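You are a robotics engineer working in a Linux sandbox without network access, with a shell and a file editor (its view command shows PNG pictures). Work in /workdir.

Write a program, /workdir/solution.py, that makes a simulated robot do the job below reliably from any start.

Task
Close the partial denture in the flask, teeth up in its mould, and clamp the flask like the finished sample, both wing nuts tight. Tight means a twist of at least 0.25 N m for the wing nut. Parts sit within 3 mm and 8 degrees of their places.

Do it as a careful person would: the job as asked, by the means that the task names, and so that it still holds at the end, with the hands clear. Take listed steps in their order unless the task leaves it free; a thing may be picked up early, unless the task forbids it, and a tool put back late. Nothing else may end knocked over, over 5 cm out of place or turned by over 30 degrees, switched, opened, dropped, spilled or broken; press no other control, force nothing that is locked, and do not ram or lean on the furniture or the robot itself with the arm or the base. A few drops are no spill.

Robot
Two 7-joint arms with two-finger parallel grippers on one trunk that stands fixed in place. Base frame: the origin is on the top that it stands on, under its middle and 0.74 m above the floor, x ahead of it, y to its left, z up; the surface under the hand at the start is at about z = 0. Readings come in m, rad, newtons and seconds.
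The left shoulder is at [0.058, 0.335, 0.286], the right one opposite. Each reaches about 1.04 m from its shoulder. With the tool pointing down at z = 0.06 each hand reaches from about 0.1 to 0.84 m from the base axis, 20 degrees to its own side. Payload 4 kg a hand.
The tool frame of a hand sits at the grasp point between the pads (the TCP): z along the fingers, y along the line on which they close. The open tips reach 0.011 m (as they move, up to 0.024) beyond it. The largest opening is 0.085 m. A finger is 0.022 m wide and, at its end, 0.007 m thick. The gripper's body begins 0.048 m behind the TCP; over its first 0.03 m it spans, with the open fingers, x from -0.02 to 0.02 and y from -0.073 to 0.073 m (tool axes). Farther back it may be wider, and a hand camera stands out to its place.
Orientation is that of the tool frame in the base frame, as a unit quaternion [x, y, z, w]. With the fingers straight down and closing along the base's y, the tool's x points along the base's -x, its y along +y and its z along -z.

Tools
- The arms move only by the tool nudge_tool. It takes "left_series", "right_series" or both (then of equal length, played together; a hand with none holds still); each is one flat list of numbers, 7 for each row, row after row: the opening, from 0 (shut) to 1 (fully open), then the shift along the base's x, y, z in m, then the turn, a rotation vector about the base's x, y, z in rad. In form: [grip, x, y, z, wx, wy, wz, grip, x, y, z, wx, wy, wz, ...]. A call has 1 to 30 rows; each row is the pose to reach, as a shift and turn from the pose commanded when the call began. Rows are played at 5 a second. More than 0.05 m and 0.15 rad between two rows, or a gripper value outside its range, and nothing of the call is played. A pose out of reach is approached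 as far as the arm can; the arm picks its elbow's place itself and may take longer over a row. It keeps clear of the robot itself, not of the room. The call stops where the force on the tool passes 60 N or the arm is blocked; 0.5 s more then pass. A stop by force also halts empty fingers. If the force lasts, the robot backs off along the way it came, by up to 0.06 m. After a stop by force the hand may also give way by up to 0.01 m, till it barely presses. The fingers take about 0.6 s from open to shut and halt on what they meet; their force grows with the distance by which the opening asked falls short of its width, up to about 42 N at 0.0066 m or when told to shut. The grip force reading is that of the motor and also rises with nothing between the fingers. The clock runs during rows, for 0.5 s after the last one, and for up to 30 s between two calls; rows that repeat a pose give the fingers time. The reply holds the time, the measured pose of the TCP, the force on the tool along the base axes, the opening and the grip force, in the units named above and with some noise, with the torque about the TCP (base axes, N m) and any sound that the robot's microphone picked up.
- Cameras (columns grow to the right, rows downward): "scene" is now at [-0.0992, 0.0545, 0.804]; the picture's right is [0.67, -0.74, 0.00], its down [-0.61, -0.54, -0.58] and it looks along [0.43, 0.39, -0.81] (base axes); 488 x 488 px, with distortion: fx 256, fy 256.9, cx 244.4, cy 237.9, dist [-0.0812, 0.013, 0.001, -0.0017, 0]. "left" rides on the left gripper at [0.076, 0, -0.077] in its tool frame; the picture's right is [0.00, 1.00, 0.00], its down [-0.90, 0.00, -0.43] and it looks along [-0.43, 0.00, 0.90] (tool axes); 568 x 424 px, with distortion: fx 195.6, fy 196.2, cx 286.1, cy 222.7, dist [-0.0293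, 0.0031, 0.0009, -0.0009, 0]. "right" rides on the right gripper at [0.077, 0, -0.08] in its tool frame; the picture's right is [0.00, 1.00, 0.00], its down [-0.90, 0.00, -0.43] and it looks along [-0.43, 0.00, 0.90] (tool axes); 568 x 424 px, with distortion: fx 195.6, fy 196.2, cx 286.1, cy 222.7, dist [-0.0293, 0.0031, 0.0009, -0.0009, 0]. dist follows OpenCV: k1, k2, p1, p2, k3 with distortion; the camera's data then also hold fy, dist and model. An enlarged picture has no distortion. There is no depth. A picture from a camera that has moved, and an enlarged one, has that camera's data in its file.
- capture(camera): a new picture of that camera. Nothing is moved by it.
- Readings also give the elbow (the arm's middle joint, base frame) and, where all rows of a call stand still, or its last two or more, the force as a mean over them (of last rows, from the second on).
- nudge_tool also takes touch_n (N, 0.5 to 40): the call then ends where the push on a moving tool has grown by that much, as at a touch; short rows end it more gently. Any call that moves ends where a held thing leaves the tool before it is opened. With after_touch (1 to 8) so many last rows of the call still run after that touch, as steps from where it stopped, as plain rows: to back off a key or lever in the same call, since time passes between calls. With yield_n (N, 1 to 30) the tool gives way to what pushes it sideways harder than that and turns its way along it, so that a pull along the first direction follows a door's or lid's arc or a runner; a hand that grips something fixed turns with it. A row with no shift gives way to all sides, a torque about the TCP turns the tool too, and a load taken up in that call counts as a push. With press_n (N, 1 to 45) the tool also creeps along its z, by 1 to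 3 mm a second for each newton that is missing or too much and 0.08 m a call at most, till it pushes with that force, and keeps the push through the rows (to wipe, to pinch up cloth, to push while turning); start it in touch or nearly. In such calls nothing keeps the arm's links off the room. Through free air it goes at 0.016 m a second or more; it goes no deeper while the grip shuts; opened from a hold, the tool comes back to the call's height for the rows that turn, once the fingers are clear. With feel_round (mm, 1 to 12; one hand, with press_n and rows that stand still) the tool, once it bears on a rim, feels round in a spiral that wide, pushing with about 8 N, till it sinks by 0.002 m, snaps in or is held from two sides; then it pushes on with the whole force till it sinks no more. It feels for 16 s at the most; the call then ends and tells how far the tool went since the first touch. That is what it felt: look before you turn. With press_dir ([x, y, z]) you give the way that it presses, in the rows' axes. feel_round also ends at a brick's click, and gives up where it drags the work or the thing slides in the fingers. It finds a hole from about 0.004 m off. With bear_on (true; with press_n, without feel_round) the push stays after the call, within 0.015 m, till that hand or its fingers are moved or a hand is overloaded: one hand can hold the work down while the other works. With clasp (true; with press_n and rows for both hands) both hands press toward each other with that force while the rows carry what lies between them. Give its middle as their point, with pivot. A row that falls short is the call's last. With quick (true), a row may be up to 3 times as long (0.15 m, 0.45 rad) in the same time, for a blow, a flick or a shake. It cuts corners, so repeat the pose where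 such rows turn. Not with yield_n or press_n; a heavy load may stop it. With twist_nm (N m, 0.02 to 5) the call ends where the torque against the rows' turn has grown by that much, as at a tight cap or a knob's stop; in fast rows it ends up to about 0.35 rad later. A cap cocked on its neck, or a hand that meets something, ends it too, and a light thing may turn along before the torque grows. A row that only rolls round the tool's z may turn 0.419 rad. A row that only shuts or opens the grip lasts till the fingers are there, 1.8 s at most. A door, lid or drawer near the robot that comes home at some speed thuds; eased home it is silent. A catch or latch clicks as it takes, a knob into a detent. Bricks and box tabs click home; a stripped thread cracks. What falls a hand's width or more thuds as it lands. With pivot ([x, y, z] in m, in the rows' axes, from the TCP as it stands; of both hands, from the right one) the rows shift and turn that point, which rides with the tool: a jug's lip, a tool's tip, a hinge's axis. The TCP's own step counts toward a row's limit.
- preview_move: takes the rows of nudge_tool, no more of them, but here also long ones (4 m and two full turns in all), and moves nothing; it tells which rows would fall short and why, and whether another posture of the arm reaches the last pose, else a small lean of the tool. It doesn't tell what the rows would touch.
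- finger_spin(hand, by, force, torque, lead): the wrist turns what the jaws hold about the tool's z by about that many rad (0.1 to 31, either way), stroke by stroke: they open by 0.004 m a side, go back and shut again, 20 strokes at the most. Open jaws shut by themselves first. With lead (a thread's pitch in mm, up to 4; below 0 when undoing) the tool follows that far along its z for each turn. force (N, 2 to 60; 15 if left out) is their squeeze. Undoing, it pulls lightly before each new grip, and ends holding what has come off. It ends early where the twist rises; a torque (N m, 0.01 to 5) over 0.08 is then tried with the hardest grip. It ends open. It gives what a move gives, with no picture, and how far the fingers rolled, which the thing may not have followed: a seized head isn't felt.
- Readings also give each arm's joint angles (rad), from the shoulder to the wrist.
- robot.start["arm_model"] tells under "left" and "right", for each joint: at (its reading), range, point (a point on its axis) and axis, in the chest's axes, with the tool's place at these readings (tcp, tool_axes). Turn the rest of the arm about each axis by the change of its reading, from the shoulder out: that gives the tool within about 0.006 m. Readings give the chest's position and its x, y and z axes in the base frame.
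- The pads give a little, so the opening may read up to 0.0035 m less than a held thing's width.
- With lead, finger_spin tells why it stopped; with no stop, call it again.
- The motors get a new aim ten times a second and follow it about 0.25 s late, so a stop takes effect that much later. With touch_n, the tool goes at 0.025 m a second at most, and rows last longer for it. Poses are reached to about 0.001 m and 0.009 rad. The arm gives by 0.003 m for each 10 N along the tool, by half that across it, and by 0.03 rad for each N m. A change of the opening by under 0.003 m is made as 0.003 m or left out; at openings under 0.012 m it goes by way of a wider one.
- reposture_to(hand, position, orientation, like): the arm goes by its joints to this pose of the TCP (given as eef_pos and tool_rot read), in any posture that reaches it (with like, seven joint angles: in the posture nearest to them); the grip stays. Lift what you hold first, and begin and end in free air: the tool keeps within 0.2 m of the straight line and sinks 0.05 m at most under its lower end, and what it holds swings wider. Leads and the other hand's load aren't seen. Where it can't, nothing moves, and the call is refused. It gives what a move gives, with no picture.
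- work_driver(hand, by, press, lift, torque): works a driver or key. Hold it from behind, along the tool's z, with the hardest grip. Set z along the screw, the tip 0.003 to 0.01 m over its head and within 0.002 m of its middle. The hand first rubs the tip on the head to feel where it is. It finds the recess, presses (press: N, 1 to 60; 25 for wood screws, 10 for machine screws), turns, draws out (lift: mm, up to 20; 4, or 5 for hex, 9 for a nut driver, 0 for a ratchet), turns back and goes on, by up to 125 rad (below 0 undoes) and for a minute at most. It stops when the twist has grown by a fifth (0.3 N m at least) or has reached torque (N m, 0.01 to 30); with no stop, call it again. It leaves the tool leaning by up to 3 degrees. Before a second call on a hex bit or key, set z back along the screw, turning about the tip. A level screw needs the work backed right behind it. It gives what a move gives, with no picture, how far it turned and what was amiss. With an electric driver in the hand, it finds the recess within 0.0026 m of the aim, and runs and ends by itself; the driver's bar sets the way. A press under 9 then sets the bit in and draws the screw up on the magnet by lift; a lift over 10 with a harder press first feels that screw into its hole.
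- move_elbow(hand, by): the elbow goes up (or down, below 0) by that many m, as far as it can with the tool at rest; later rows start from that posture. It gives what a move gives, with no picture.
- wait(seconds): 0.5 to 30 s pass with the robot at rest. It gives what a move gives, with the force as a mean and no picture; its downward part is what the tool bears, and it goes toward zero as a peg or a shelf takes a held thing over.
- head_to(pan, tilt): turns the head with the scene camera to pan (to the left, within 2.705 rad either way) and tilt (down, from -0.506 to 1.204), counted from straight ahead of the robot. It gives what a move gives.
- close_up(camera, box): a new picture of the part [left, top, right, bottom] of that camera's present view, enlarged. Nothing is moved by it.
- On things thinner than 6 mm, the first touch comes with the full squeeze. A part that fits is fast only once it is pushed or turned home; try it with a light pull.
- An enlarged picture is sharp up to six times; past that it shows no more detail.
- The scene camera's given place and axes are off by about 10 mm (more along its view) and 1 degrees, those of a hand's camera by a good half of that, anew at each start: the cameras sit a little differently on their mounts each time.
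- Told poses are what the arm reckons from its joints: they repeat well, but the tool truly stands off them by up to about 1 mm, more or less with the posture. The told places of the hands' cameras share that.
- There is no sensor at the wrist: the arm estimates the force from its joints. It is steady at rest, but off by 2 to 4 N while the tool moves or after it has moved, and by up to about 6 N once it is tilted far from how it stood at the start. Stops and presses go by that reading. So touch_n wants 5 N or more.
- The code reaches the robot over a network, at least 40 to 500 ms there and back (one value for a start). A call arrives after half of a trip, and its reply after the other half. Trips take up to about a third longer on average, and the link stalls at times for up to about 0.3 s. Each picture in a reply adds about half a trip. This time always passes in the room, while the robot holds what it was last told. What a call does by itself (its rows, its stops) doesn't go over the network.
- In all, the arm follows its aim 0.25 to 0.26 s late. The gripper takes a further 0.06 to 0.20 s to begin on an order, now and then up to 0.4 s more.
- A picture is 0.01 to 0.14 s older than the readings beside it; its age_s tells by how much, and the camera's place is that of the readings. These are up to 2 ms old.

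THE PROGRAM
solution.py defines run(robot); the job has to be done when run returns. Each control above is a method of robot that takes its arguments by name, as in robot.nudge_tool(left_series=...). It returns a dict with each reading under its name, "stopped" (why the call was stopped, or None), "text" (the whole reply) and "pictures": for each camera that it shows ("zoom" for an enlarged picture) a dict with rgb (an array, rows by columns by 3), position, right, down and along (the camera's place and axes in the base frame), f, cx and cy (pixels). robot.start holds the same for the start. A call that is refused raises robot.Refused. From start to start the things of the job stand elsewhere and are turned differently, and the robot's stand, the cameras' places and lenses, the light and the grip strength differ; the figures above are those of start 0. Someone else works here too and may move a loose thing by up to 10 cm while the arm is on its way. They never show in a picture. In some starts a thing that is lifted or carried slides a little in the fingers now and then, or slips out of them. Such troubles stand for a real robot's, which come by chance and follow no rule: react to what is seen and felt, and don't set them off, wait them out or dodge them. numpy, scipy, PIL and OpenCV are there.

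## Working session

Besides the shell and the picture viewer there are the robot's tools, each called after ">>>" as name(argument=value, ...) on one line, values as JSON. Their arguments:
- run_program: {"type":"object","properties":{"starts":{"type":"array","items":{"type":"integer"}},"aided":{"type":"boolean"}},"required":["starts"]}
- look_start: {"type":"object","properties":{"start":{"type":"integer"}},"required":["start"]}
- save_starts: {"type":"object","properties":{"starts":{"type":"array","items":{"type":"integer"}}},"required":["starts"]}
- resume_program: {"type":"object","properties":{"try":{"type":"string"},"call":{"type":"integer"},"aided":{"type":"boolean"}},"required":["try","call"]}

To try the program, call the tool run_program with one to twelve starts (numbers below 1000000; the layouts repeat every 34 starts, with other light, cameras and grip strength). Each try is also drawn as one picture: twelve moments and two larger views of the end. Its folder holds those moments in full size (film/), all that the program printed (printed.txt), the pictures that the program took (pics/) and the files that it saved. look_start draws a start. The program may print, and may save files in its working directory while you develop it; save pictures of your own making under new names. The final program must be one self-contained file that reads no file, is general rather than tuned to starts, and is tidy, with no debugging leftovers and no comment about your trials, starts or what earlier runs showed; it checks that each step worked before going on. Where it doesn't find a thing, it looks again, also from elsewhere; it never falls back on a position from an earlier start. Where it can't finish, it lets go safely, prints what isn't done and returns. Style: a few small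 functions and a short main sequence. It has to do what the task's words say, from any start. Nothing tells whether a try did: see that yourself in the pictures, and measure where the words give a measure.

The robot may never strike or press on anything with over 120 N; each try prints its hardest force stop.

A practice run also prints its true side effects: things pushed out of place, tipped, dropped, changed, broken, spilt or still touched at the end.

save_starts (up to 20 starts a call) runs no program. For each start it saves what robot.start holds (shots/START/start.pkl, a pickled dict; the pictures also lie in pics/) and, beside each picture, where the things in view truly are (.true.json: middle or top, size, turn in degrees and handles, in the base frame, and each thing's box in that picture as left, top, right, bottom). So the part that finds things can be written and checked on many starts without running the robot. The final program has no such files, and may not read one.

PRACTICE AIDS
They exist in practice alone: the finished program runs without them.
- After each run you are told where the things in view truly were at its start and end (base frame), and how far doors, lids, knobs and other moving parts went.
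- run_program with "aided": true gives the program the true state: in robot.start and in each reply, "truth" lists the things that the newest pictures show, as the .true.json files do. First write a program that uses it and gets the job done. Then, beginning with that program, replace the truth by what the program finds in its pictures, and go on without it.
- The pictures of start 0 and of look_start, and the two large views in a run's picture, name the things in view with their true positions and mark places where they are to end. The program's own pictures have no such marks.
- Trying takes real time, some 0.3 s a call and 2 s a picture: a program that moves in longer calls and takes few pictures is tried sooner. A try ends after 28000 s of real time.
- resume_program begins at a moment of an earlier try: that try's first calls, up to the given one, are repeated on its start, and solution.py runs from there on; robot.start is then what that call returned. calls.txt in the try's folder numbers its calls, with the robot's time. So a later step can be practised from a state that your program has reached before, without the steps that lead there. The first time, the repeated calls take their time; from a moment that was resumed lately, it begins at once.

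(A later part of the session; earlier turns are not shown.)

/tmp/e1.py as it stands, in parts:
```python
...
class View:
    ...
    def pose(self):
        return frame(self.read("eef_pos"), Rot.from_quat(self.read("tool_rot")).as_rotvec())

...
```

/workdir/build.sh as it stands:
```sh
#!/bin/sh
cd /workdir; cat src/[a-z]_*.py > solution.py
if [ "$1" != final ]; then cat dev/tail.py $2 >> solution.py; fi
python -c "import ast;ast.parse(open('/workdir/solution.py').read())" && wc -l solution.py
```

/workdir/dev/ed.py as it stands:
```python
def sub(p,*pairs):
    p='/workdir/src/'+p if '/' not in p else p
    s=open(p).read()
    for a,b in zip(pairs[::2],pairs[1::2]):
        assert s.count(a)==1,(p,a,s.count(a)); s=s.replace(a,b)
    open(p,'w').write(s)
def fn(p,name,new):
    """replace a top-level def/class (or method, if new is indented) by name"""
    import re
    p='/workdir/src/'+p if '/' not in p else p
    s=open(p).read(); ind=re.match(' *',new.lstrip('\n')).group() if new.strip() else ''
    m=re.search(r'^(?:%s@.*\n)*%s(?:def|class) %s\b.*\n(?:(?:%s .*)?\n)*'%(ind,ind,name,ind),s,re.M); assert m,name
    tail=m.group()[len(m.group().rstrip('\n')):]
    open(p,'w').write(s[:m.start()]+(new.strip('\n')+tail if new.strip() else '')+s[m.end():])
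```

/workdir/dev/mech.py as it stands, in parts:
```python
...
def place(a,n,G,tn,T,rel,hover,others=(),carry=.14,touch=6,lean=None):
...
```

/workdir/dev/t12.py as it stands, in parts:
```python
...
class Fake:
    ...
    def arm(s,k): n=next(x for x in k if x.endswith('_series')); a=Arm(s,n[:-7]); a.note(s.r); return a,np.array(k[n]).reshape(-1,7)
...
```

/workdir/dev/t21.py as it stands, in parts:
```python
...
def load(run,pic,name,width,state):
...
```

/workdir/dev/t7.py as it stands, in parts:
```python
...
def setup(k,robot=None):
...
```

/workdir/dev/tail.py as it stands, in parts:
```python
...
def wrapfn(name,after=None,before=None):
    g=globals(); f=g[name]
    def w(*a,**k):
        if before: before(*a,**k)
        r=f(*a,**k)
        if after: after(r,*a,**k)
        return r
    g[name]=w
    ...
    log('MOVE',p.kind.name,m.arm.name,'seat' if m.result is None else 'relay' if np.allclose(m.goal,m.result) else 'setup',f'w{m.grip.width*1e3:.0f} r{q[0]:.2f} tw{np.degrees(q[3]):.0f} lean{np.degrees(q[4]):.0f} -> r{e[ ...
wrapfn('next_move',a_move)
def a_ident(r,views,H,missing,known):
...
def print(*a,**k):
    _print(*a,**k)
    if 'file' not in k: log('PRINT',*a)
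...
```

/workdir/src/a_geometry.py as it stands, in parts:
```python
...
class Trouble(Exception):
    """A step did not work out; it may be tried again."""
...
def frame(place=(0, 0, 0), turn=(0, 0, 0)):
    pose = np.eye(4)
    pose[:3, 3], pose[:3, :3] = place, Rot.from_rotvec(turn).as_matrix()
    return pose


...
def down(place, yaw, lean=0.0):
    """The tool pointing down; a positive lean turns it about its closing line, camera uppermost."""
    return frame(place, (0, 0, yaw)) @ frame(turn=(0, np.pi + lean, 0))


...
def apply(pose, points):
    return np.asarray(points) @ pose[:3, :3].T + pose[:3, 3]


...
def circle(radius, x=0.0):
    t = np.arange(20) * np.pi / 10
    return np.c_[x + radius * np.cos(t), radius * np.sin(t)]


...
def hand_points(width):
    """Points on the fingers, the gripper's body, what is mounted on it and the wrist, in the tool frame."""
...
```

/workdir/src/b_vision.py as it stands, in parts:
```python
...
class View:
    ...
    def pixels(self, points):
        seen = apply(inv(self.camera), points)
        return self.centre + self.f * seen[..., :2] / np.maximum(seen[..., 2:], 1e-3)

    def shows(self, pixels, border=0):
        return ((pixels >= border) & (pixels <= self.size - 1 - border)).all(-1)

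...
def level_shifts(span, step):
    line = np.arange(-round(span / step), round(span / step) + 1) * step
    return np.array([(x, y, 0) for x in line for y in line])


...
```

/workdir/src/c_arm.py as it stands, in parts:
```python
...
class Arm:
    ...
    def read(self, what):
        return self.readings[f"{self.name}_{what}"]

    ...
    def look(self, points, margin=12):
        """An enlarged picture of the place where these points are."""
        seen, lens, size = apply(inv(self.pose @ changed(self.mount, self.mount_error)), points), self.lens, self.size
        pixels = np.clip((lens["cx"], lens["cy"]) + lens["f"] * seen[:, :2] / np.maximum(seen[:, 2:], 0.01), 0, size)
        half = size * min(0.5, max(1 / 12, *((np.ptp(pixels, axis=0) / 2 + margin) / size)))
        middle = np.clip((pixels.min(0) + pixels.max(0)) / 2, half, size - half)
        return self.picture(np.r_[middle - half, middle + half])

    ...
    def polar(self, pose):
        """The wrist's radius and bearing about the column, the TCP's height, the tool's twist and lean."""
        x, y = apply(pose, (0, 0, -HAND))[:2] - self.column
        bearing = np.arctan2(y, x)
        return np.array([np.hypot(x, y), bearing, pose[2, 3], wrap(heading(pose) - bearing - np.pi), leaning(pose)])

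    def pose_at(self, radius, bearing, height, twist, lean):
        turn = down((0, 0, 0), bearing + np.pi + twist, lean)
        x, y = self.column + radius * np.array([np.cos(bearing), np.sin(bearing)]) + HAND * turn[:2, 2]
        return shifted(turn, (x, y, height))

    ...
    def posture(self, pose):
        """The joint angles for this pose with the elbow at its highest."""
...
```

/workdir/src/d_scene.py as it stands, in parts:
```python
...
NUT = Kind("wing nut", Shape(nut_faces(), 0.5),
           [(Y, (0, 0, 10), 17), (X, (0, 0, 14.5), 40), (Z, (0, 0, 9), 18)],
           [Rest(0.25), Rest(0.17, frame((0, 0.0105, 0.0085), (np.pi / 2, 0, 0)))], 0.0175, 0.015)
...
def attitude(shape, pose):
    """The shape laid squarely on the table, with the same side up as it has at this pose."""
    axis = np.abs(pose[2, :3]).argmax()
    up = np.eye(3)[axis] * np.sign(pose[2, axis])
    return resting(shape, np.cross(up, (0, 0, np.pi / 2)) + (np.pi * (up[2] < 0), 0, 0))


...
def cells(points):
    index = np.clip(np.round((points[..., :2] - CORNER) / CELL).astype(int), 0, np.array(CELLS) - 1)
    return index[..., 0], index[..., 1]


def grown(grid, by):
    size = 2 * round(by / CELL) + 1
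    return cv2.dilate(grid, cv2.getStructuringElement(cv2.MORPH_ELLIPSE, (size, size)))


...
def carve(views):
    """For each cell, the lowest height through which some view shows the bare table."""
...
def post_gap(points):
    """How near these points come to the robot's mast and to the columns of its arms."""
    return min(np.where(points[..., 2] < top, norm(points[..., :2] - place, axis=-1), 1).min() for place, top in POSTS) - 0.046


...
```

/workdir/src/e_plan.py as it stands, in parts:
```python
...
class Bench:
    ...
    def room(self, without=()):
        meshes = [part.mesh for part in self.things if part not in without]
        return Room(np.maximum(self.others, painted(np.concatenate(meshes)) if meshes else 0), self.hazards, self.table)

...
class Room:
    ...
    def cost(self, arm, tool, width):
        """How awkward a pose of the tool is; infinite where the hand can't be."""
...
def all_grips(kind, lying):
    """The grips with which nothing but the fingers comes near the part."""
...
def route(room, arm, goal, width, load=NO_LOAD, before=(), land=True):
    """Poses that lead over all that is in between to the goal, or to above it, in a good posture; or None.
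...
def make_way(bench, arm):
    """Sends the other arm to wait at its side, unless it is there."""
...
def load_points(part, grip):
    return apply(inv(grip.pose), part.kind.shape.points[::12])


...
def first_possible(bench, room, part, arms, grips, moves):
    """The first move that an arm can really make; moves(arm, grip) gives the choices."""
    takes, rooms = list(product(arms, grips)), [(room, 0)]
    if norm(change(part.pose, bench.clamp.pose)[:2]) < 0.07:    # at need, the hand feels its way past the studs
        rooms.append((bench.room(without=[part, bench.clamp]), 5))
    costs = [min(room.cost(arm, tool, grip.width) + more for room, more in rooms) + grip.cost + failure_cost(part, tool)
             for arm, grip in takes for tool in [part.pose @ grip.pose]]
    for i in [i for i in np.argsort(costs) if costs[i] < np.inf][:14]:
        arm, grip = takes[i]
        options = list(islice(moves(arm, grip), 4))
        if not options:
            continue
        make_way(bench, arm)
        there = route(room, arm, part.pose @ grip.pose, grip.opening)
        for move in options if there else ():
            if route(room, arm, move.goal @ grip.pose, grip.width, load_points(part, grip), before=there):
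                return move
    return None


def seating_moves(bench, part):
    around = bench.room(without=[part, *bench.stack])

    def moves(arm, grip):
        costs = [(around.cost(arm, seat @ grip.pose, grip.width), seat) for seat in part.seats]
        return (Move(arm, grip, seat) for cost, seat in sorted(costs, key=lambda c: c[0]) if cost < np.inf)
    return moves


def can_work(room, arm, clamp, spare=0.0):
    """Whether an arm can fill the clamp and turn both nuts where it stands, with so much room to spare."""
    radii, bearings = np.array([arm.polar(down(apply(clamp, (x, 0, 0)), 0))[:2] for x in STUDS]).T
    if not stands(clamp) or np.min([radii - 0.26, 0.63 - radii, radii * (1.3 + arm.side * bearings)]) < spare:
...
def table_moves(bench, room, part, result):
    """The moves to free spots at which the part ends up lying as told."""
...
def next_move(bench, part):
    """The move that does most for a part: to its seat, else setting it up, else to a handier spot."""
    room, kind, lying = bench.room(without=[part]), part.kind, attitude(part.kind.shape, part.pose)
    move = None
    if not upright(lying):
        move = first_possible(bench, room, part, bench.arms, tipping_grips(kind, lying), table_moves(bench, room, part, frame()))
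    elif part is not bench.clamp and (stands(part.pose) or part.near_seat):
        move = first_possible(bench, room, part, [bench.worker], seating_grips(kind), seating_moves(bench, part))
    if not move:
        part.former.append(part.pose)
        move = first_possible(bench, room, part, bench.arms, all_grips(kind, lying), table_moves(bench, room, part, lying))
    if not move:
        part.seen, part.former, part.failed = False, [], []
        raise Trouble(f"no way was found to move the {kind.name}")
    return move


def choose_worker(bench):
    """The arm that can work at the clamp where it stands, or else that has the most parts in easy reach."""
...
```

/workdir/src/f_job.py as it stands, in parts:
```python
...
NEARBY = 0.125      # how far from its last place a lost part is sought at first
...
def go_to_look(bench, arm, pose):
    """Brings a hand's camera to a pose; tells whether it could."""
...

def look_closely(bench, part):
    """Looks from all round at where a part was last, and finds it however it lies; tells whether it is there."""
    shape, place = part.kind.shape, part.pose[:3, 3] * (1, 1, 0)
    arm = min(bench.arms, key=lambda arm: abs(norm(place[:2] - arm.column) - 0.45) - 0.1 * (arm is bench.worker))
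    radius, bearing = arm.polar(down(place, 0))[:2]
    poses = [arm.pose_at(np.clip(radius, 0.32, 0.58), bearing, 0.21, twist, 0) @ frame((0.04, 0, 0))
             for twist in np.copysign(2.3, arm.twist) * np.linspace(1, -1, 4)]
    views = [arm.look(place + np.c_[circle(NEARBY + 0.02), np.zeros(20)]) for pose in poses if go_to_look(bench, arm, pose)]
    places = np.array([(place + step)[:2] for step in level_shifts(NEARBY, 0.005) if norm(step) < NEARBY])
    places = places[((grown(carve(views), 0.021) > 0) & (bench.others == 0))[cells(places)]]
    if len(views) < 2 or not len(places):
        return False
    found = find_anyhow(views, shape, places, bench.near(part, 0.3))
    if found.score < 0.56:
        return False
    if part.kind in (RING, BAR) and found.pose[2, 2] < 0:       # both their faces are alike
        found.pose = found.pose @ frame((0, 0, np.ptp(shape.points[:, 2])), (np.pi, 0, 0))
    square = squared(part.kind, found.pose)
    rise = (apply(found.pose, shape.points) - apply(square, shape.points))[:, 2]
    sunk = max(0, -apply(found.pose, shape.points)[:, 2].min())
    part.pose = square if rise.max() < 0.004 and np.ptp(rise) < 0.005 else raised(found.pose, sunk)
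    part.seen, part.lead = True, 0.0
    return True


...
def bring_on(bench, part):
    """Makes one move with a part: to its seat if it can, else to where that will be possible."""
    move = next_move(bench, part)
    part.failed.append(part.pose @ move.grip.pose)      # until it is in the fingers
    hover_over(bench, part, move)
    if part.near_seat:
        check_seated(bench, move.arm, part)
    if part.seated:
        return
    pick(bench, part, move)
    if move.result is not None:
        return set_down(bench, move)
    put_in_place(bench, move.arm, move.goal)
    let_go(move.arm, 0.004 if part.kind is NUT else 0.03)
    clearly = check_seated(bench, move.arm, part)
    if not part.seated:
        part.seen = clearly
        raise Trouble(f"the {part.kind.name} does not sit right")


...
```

```bash
cd /workdir && cat > /tmp/t.py <<'E'
exec(open('/workdir/dev/t12.py').read().split("if __name__")[0])
R=Fake(9); b=setup(9,R); b.others,b.table=pickle.load(open('/workdir/runs/035_start43/map.pkl','rb')); b.hazards=1-grown(b.table.astype(np.uint8),.09); choose_worker(b)
for p in b.parts[1:-1]: p.pose=p.seat; p.seated=True
for a in b.arms: make_way(b,a)
p=b.parts[-1]
for roll in (0,19,-19):
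    p.pose=frame((.1593,-.3113,.0086),Rot.from_euler('ZYX',(135.8,roll,90),degrees=True).as_rotvec()); lying=attitude(NUT.shape,p.pose); room=b.room([p])
    for a in b.arms:
        for g in all_grips(NUT,lying):
            T=p.pose@g.pose; c=room.cost(a,T,g.width); P=apply(T,hand_points(g.opening)); q=a.polar(T)
            if g.width<.02 and .245<q[0]<.68: print(roll,a.name,'w',g.width,'r %.2f tw %.0f lean %.0f'%(q[0],*np.degrees(q[3:])),'cost %.1f zmin %.1f gap %.0f'%(c,P[:,2].min()*1e3,post_gap(P)*1e3),np.degrees(a.posture(T)[4:]).round()) if roll==19 else None
    try: m=next_move(b,p); print(roll,m.arm.name,m.grip.width,np.degrees(m.arm.polar(p.pose@m.grip.pose)[3:]).round())
    except Trouble as e: print(roll,e)
E
python /tmp/t.py
```

```text
Traceback (most recent call last):
  File "/tmp/t.py", line 1, in <module>
    exec(open('/workdir/dev/t12.py').read().split("if __name__")[0])
    ~~~~^^^^^^^^^^^^^^^^^^^^^^^^^^^^^^^^^^^^^^^^^^^^^^^^^^^^^^^^^^^^
  File "<string>", line 2
    exec(open('/workdir/dev/t7.py').read().split("
                                                 ^
SyntaxError: unterminated string literal (detected at line 2)
```

```bash
cd /workdir && sed -i '1s/.*/exec(open("\/workdir\/dev\/t12.py").read().split("\\nif __name__")[0])/' /tmp/t.py && python /tmp/t.py
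```

```text
0 left 0.04 [117. -20.]
19 left w 0.018 r 0.56 tw -137 lean -19 cost inf zmin 2.6 gap -2 [ 24.  34. 119.]
19 left w 0.018 r 0.49 tw -129 lean -39 cost inf zmin 2.2 gap -0 [85. 29. 52.]
19 left w 0.018 r 0.45 tw -122 lean -59 cost inf zmin -33.2 gap -0 [113.  52.  16.]
19 left w 0.018 r 0.62 tw -142 lean -4 cost inf zmin 3.5 gap -2 [  3.  54. 141.]
19 left w 0.018 r 0.56 tw 43 lean 19 cost inf zmin 2.6 gap -2 [ 24.  34. -61.]
19 left w 0.018 r 0.65 tw 36 lean -1 cost 1.5 zmin 4.0 gap 13 [ -1.  63. -36.]
19 left w 0.018 r 0.51 tw 49 lean 34 cost inf zmin 2.0 gap -2 [  70.   27. -111.]
19 left w 0.018 r 0.47 tw 55 lean 49 cost inf zmin 2.2 gap -2 [ 105.   39. -152.]
19 left w 0.018 r 0.44 tw 59 lean 64 cost inf zmin 1.1 gap -0 [ 115.   59. -169.]
19 left w 0.018 r 0.43 tw 63 lean 79 cost inf zmin -23.0 gap -0 [ 117.   77. -176.]
19 right w 0.018 r 0.28 tw 161 lean 41 cost 3.5 zmin 3.1 gap 36 [ -21.   37. -178.]
19 right w 0.018 r 0.25 tw -159 lean 64 cost inf zmin 1.1 gap -0 [ 31.  40. 165.]
19 right w 0.018 r 0.28 tw -161 lean 79 cost inf zmin -23.0 gap -0 [ 23.  55. 170.]
19 left 0.018 [36. -1.]
-19 left 0.018 [35. -4.]
```

```bash
cd /workdir && cat > /tmp/e3.py <<'E'
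exec(open('dev/ed.py').read())
sub('e_plan.py','''    if not move:
        part.seen, part.former, part.failed = False, [], []
        raise Trouble(f"no way was found to move the {kind.name}")
    return move
''','''    return move


def plan(bench, part):
    """The next move for a part; if there is none, it starts afresh with both arms at their sides."""
    move = next_move(bench, part)
    if not move:
        part.former, part.failed = [], []
        for arm in bench.arms:
            make_way(bench, arm)
        move = next_move(bench, part)
    if not move:
        part.seen = False
        raise Trouble(f"no way was found to move the {part.kind.name}")
    return move
''')
sub('f_job.py','move = next_move(bench, part)','move = plan(bench, part)',
'''def look_closely(bench, part):''','''def views_round(bench, arm, place):
    """Pictures of a place and its surroundings from those sides that an arm can get to."""
    radius, bearing = arm.polar(down(place, 0))[:2]
    poses = [arm.pose_at(np.clip(radius, 0.32, 0.58), bearing, 0.21, twist, 0) @ frame((0.04, 0, 0))
             for twist in np.copysign(2.3, arm.twist) * np.linspace(1, -1, 4)]
    views = [arm.look(place + np.c_[circle(NEARBY + 0.02), np.zeros(20)]) for pose in poses if go_to_look(bench, arm, pose)]
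    return [view for view in views if view.shows(view.pixels(place), 30)]


def look_closely(bench, part):''','''    shape, place = part.kind.shape, part.pose[:3, 3] * (1, 1, 0)
    arm = min(bench.arms, key=lambda arm: abs(norm(place[:2] - arm.column) - 0.45) - 0.1 * (arm is bench.worker))
    radius, bearing = arm.polar(down(place, 0))[:2]
    poses = [arm.pose_at(np.clip(radius, 0.32, 0.58), bearing, 0.21, twist, 0) @ frame((0.04, 0, 0))
             for twist in np.copysign(2.3, arm.twist) * np.linspace(1, -1, 4)]
    views = [arm.look(place + np.c_[circle(NEARBY + 0.02), np.zeros(20)]) for pose in poses if go_to_look(bench, arm, pose)]
    places = np.array([(place + step)[:2] for step in level_shifts(NEARBY, 0.005) if norm(step) < NEARBY])
    places = places[((grown(carve(views), 0.021) > 0) & (bench.others == 0))[cells(places)]]
    if len(views) < 2 or not len(places):
''','''    shape, place, views = part.kind.shape, part.pose[:3, 3] * (1, 1, 0), []
    for arm in sorted(bench.arms, key=lambda arm: abs(norm(place[:2] - arm.column) - 0.45) - 0.1 * (arm is bench.worker)):
        views += views_round(bench, arm, place) if len(views) < 2 else []
    places = np.array([(place + step)[:2] for step in level_shifts(NEARBY, 0.005) if norm(step) < NEARBY])
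    places = places[((grown(carve(views), 0.021) > 0) & (bench.others == 0))[cells(places)]]
    if len(views) < 2 or not len(places):
''')
sub('dev/tail.py',"wrapfn('next_move',a_move)","wrapfn('plan',a_move)")
sub('dev/t12.py',"m=next_move(b,p)","m=plan(b,p)")
E
python /tmp/e3.py && ./build.sh dev
```

```text
1951 solution.py
```

>>> resume_program(try="035_start43", call=431, aided=true)

```text
start 43: the program ran to its end; ended at 1108 s after 411 calls; force stops 0; side effects: none; picture: runs/038_start43/film.png
truly, at the start (base frame, m): flask clamp middle [0.423, -0.396, 0.047], turned 1.0 degrees; lower flask half middle [0.223, -0.029, 0.016], turned 103.0 degrees; partial denture middle [0.4, -0.629, 0.008], turned -155.0 degrees; flask ring middle [0.253, -0.435, 0.012], turned 36.0 degrees; flask lid middle [0.34, -0.261, 0.008], turned 130.0 degrees; pressure bar middle [0.141, -0.141, 0.005], turned -65.0 degrees; wing nut middle [0.309, -0.514, 0.009], turned -78.0 degrees; wing nut middle [0.178, -0.31, 0.009], turned 111.0 degrees; sample sign middle [0.517, -0.077, 0.081], turned -45.0 degrees; finished sample middle [0.436, -0.158, 0.049], turned -30.0 degrees; pumice tub middle [0.315, 0.16, 0.05], turned -25.0 degrees
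truly, at the end (base frame, m): flask clamp middle [0.422, -0.393, 0.047], turned -2.0 degrees; lower flask half middle [0.421, -0.394, 0.028], turned -2.0 degrees; flask ring middle [0.422, -0.394, 0.046], turned -2.0 degrees; flask lid middle [0.422, -0.394, 0.06], turned 178.0 degrees; pressure bar middle [0.422, -0.394, 0.072], turned 178.0 degrees; wing nut middle [0.364, -0.391, 0.088], turned -58.0 degrees; wing nut middle [0.167, -0.304, 0.009], turned 136.0 degrees; mask box middle [0.262, 0.488, 0.04], turned 139.0 degrees
truly, parts that move: teal box right front ear turns from 90 (shut) to 0 (open) degrees: -0 at the start, -0 to -0 on the way, -0 at the end; teal box right side turns from 90 (shut) to 0 (open) degrees: -0 at the start, -0 to -0 on the way, -0 at the end
Trouble: the wing nut lies otherwise than it seemed
Trouble: no way was found to move the wing nut
Trouble: no way was found to move the wing nut
Trouble: no way was found to move the wing nut
Trouble: no way was found to move the wing nut
Trouble: no way was found to move the wing nut
Trouble: no way was found to move the wing nut
Trouble: no way was found to move the wing nut
Stopped, as no way was found to move the wing nut. Not done: the wing nut is not in its place
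```

```bash
cd /workdir; grep -v "STATE\|move_elbow" runs/038_start43/log.txt | cut -c1-170 | awk '!s[substr($0,8,70)]++' | sed -n '1,5p;10,34p'; cat > /tmp/t.py <<'E'
exec(open("/workdir/dev/t12.py").read().split("\nif __name__")[0])
import gzip
R=Fake(9); b=setup(9,R)
root,memo,rd,_=pickle.load(gzip.open('/workdir/runs/035_start43/state431.pkl'))
B=memo[root[1]][1]; b.others,b.table,b.hazards=B['others'],B['table'],B['hazards']; b.worker=b.arms[1]
for p,ref in zip(b.parts+[b.sample],B['parts']+[B['sample']]): d=memo[ref[1]][1]; p.pose,p.seated=d['pose'],d['seated']
for a in b.arms: make_way(b,a)
p=b.parts[-1]
p.pose=frame((.1593,-.3113,.0086),Rot.from_euler('ZYX',(135.8,18.9,90),degrees=True).as_rotvec()); lying=attitude(NUT.shape,p.pose); room=b.room([p])
M=table_moves(b,room,p,lying)
for a in b.arms:
    for g in all_grips(NUT,lying):
        T=p.pose@g.pose; c=room.cost(a,T,g.width); q=a.polar(T)
        if c<np.inf:
            o=list(islice(M(a,g),4)); th=route(room,a,T,g.opening)
            print(a.name,g.width,'r %.2f tw %.0f lean %.0f'%(q[0],*np.degrees(q[3:])),round(c,1),len(o),bool(th),[bool(route(room,a,m.goal@g.pose,g.width,load_points(p,g),before=th)) for m in o] if th else '')
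E
python /tmp/t.py
```

```text
 673.4   at right [266.0 -613.5 330.2 | -144.3 0.1 -179.6] [ 12.  14.  83.  98. -14.  80. -72.] elbow 0.69
 673.4 MOVE wing nut left setup w40 r0.64 tw91 lean-20 -> r0.62 tw58 [532.9 -285.1 2.7 | 80.0 0.0 20.0] (real 8s, previews 3)
 687.2   at left [188.6 -307.2 79.7 | 21.2 20.0 180.0] [ 84.  61.  37.  59. -54.  76. -66.] elbow 0.48
 687.2   o050 wing nut 0.51 [159.6 -311.0 8.5 | 135.5 18.9 90.0] err [-0.1  0.5 -0.5] yaw -0 tilt 90
 687.2 PRINT Trouble: the wing nut lies otherwise than it seemed
 708.2   at left [266.2 612.9 329.5 | 144.0 0.4 -180.0] [ 13.  18.  89.  98. -19.  82. -65.] elbow 0.68
 708.2     preview: left hand would fall short: row 12, 13, 14, 15 (row 12: the arm would meet the other arm; short by 0.037 m and 0.087 rad; no clear posture reaches the
 708.2 PRINT Trouble: no way was found to move the wing nut
 724.0   at left [173.5 -212.5 209.7 | 50.7 -0.3 179.9] [ 106.   47.   59.   72.  -39.   81. -102.] elbow 0.57
 734.5     preview: left hand would fall short: row 3, 4, 5 (row 3: the arm would meet the other arm; short by 0.01 m and 0.0 rad; no clear posture reaches the last pose 
 734.5     preview: left hand would fall short: row 3, 4, 5, 6 (row 3: the arm would meet the other arm; short by 0.01 m and 0.0 rad; no clear posture reaches the last po
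 734.5     preview: left hand would fall short: row 4, 5, 6 (row 4: the arm would meet the other arm; short by 0.02 m and 0.0 rad; no clear posture reaches the last pose 
 734.5     preview: left hand would fall short: row 5, 6, 7 (row 5: the arm would meet the other arm; short by 0.02 m and 0.0 rad; no clear posture reaches the last pose 
 770.1   at left [265.6 613.7 329.8 | 143.6 -0.2 -179.9] [  8.  11.  74.  98. -11.  80. -75.] elbow 0.7
 774.0   at right [353.9 -304.5 210.2 | -121.0 -0.1 179.5] [ 73.  16.  84. 122. -19.  59. -99.] elbow 0.69
 780.5   at right [408.0 -290.8 209.5 | -33.2 0.3 -180.0] [ 48.  16.  53. 113. -16.  58. -21.] elbow 0.69
 785.1   at right [397.2 -235.5 209.8 | 55.0 -0.5 -179.9] [ 42.  13.  32. 113.  -9.  56.  50.] elbow 0.69
 789.7   at right [341.5 -244.4 209.5 | 142.6 0.1 -179.9] [ 33.   5.  17. 121.  -2.  54. 128.] elbow 0.7
 789.7 ANY1 wing nut 5 560 0.56 [156.8 -312.2 6.3 | 134.7 15.4 94.1] err [-2.6 -0.9 -3.4] yaw -1 tilt 90 (real 137s)
 822.4   at right [265.1 -612.7 330.1 | -143.9 -0.1 180.0] [  9.  11.  76.  98. -11.  80. -75.] elbow 0.7
 822.4     preview: left hand would fall short: row 13, 14, 15 (row 13: joint 6 at its end (1 is at the shoulder); short by 0.118 m and 0.262 rad; no clear posture reache
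 822.4     preview: left hand would fall short: row 12, 13, 14, 15 (row 12: joint 6 at its end (1 is at the shoulder); short by 0.01 m and 0.017 rad; no clear posture rea
 839.4   at left [171.0 -212.4 209.8 | 50.6 -0.0 -179.9] [  95.   40.   32.   72.  -21.   74. -114.] elbow 0.61
 846.1   at left [177.1 -267.8 210.0 | -37.4 0.2 179.9] [ 61.  53. -46.  54.  35.  85. -60.] elbow 0.54
 846.1     preview: left hand would fall short: row 2, 14, 15 (row 2: the arm would meet the other arm; short by 0.013 m and 0.0 rad; no clear posture reaches the last po
 846.1     preview: left hand would fall short: row 2, 15 (row 2: the arm would meet the other arm; short by 0.013 m and 0.0 rad; no clear posture reaches the last pose f
 848.4     preview: left hand would fall short: row 2 (row 2: the arm would meet the other arm; short by 0.013 m and 0.0 rad; another posture of the arm reaches the last 
 850.5 ANY2 wing nut 2 617 0.92 [158.9 -310.8 9.3 | 134.8 16.9 94.4] err [-0.5  0.4 -0.5] yaw -1 tilt 90 (real 208s)
 850.5     preview: left hand would fall short: row 3, 4, 5, 6, 7, 8, 9 (row 3: the arm would meet the other arm; short by 0.012 m and 0.017 rad; no clear posture reaches
 850.5     preview: left hand would fall short: row 5, 6, 7, 8, 9, 10 (row 5: the arm would meet the robot's body; short by 0.022 m and 0.017 rad; no clear posture reache
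left 0.018 r 0.65 tw 36 lean -1 1.5 4 True [True, True, True, True]
right 0.018 r 0.28 tw 161 lean 41 3.5 4 True [False, False, False, False]
```

```bash
cd /workdir && sed -i 's/islice(M(a,g),4)/islice(M(a,g),24)/; s/\[bool(route(room,a,m.goal@g.pose,g.width,load_points(p,g),before=th)) for m in o\]/[(int(bool(route(room,a,m.goal@g.pose,g.width,load_points(p,g),before=th))),*np.round(a.polar(m.goal@g.pose)[[0,1,3,4]]*(100,57,57,57)).astype(int).tolist()) for m in o]/' /tmp/t.py && cat >> /tmp/t.py <<'E'
print(np.degrees(b.arms[1].model['range']).round())
E
python /tmp/t.py | tail -9 | cut -c1-900
```

```text
left 0.018 r 0.65 tw 36 lean -1 1.5 7 True [(1, 56, -69, -11, -20), (1, 46, -62, 42, -20), (1, 44, -73, -26, -20), (1, 53, -77, -63, -20), (1, 59, -74, -86, -20), (1, 49, -52, 72, -20), (1, 45, -44, 104, -20)]
right 0.018 r 0.28 tw 161 lean 41 3.5 14 True [(0, 29, 5, 114, 60), (0, 57, -41, 121, 60), (0, 56, -54, 133, 60), (0, 60, -63, 143, 60), (1, 53, -54, 153, 60), (1, 58, 45, 174, 60), (1, 53, -74, 153, 60), (1, 53, 46, 153, 60), (0, 29, -86, 105, 60), (0, 27, -64, 84, 60), (0, 58, -45, -174, 60), (0, 30, -89, 89, 60), (0, 35, -102, 122, 60), (0, 67, -34, -165, 60)]
[[-175.  175.]
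 [-126.  126.]
 [-175.  175.]
 [   2.  145.]
 [-175.  175.]
 [-117.  117.]
 [-175.  175.]]
```

```bash
cd /workdir && sed -i 's/options = list(islice(moves(arm, grip), 4))/options = list(islice(moves(arm, grip), 10))/' src/e_plan.py && ./build.sh dev && rm -rf src_bak9 && cp -r src src_bak9
```

```text
1951 solution.py
```

>>> resume_program(try="035_start43", call=431, aided=true)

```text
start 43: the program ran to its end; ended at 1083 s after 270 calls; force stops 0; side effects: none; picture: runs/039_start43/film.png
truly, at the start (base frame, m): flask clamp middle [0.423, -0.396, 0.047], turned 1.0 degrees; lower flask half middle [0.223, -0.029, 0.016], turned 103.0 degrees; partial denture middle [0.4, -0.629, 0.008], turned -155.0 degrees; flask ring middle [0.253, -0.435, 0.012], turned 36.0 degrees; flask lid middle [0.34, -0.261, 0.008], turned 130.0 degrees; pressure bar middle [0.141, -0.141, 0.005], turned -65.0 degrees; wing nut middle [0.309, -0.514, 0.009], turned -78.0 degrees; wing nut middle [0.178, -0.31, 0.009], turned 111.0 degrees; sample sign middle [0.517, -0.077, 0.081], turned -45.0 degrees; finished sample middle [0.436, -0.158, 0.049], turned -30.0 degrees; pumice tub middle [0.315, 0.16, 0.05], turned -25.0 degrees
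truly, at the end (base frame, m): flask clamp middle [0.423, -0.392, 0.047], turned -1.0 degrees; lower flask half middle [0.422, -0.393, 0.028], turned -2.0 degrees; flask ring middle [0.423, -0.393, 0.046], turned -1.0 degrees; flask lid middle [0.423, -0.393, 0.059], turned 179.0 degrees; pressure bar middle [0.423, -0.393, 0.072], turned 178.0 degrees; wing nut middle [0.365, -0.391, 0.087], turned -129.0 degrees; wing nut middle [0.481, -0.394, 0.087], turned -131.0 degrees; mask box middle [0.262, 0.488, 0.04], turned 139.0 degrees
truly, parts that move: teal box right front ear turns from 90 (shut) to 0 (open) degrees: -0 at the start, -0 to -0 on the way, -0 at the end; teal box right side turns from 90 (shut) to 0 (open) degrees: -0 at the start, -0 to -0 on the way, -0 at the end
Trouble: the wing nut lies otherwise than it seemed
Trouble: the wing nut lies otherwise than it seemed
The denture is closed in the flask, and both wing nuts are tight.
```

```bash
cd /workdir && grep "MOVE\|PRINT\| o0.* wing nut\|sank\|picked\|held" runs/039_start43/log.txt | cut -c1-170 | head -22
```

```text
 673.5 MOVE wing nut left setup w40 r0.64 tw91 lean-20 -> r0.62 tw58 [532.9 -285.1 2.7 | 80.0 0.0 20.0] (real 8s, previews 3)
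 685.7   o050 wing nut 0.54 [159.5 -311.2 8.6 | 135.9 18.9 90.0] err [-0.2  0.3 -0.4] yaw -0 tilt 90
 685.7 PRINT Trouble: the wing nut lies otherwise than it seemed
 705.0 MOVE wing nut right relay w18 r0.29 tw161 lean41 -> r0.53 tw154 [315.8 -486.8 8.5 | 100.0 0.0 90.0] (real 40s, previews 18)
 718.4   o051 wing nut 0.47 [159.4 -311.7 8.5 | 136.3 12.6 90.0] err [-0.3 -0.1 -0.5] yaw 0 tilt 90
 726.9   picked w 0.018
 733.2   sank 11.3 of 13.5 False [-1.5, 0.2, 6.2]
 736.4 MOVE wing nut right setup w40 r0.40 tw30 lean-20 -> r0.52 tw-114 [493.5 -524.1 2.7 | -20.0 0.0 20.0] (real 69s, previews 22)
 744.7   o052 wing nut 0.57 [319.9 -483.2 8.5 | 80.1 12.6 90.0] err [ 1.2 -1.  -0.5] yaw 2 tilt 90
 744.7 PRINT Trouble: the wing nut lies otherwise than it seemed
 748.3 MOVE wing nut right relay w18 r0.33 tw-63 lean-7 -> r0.41 tw-12 [272.6 -541.7 8.5 | 120.0 0.0 90.0] (real 80s, previews 25)
 755.1   o053 wing nut 0.52 [318.6 -483.2 8.4 | 78.6 6.4 90.0] err [-0.1 -1.3 -0.6] yaw 1 tilt 90
 764.9   picked w 0.0196
 769.7   sank 11.9 of 13.5 False [-0.4, 0.8, 5.4]
 772.5 MOVE wing nut right setup w40 r0.35 tw55 lean-20 -> r0.52 tw-114 [493.5 -524.1 2.7 | -20.0 0.0 20.0] (real 102s, previews 29)
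 778.4   o054 wing nut 0.60 [272.6 -540.8 8.4 | 114.0 6.3 90.0] err [ 1.2 -0.6 -0.6] yaw -1 tilt 90
 787.9   picked w 0.04
 798.5   sank 11.4 of 13.5 False [0.0, 0.8, 6.1]
 801.7 MOVE wing nut right seat w17 r0.47 tw4 lean-0 -> r0.43 tw-83 [481.5 -396.1 84.5 | -92.3 0.0 0.0] (real 126s, previews 33)
 809.6   o055 wing nut 0.50 [496.0 -524.5 0.0 | -37.1 -0.0 -0.0] err [ 1.  -1.5 -0.5] yaw -1 tilt 0
 817.8   o056 wing nut 0.68 [495.3 -525.1 0.0 | -37.3 -0.1 0.0] err [ 0.3 -1.1 -0.5] yaw -1 tilt 0
 819.4   picked w 0.0167
```

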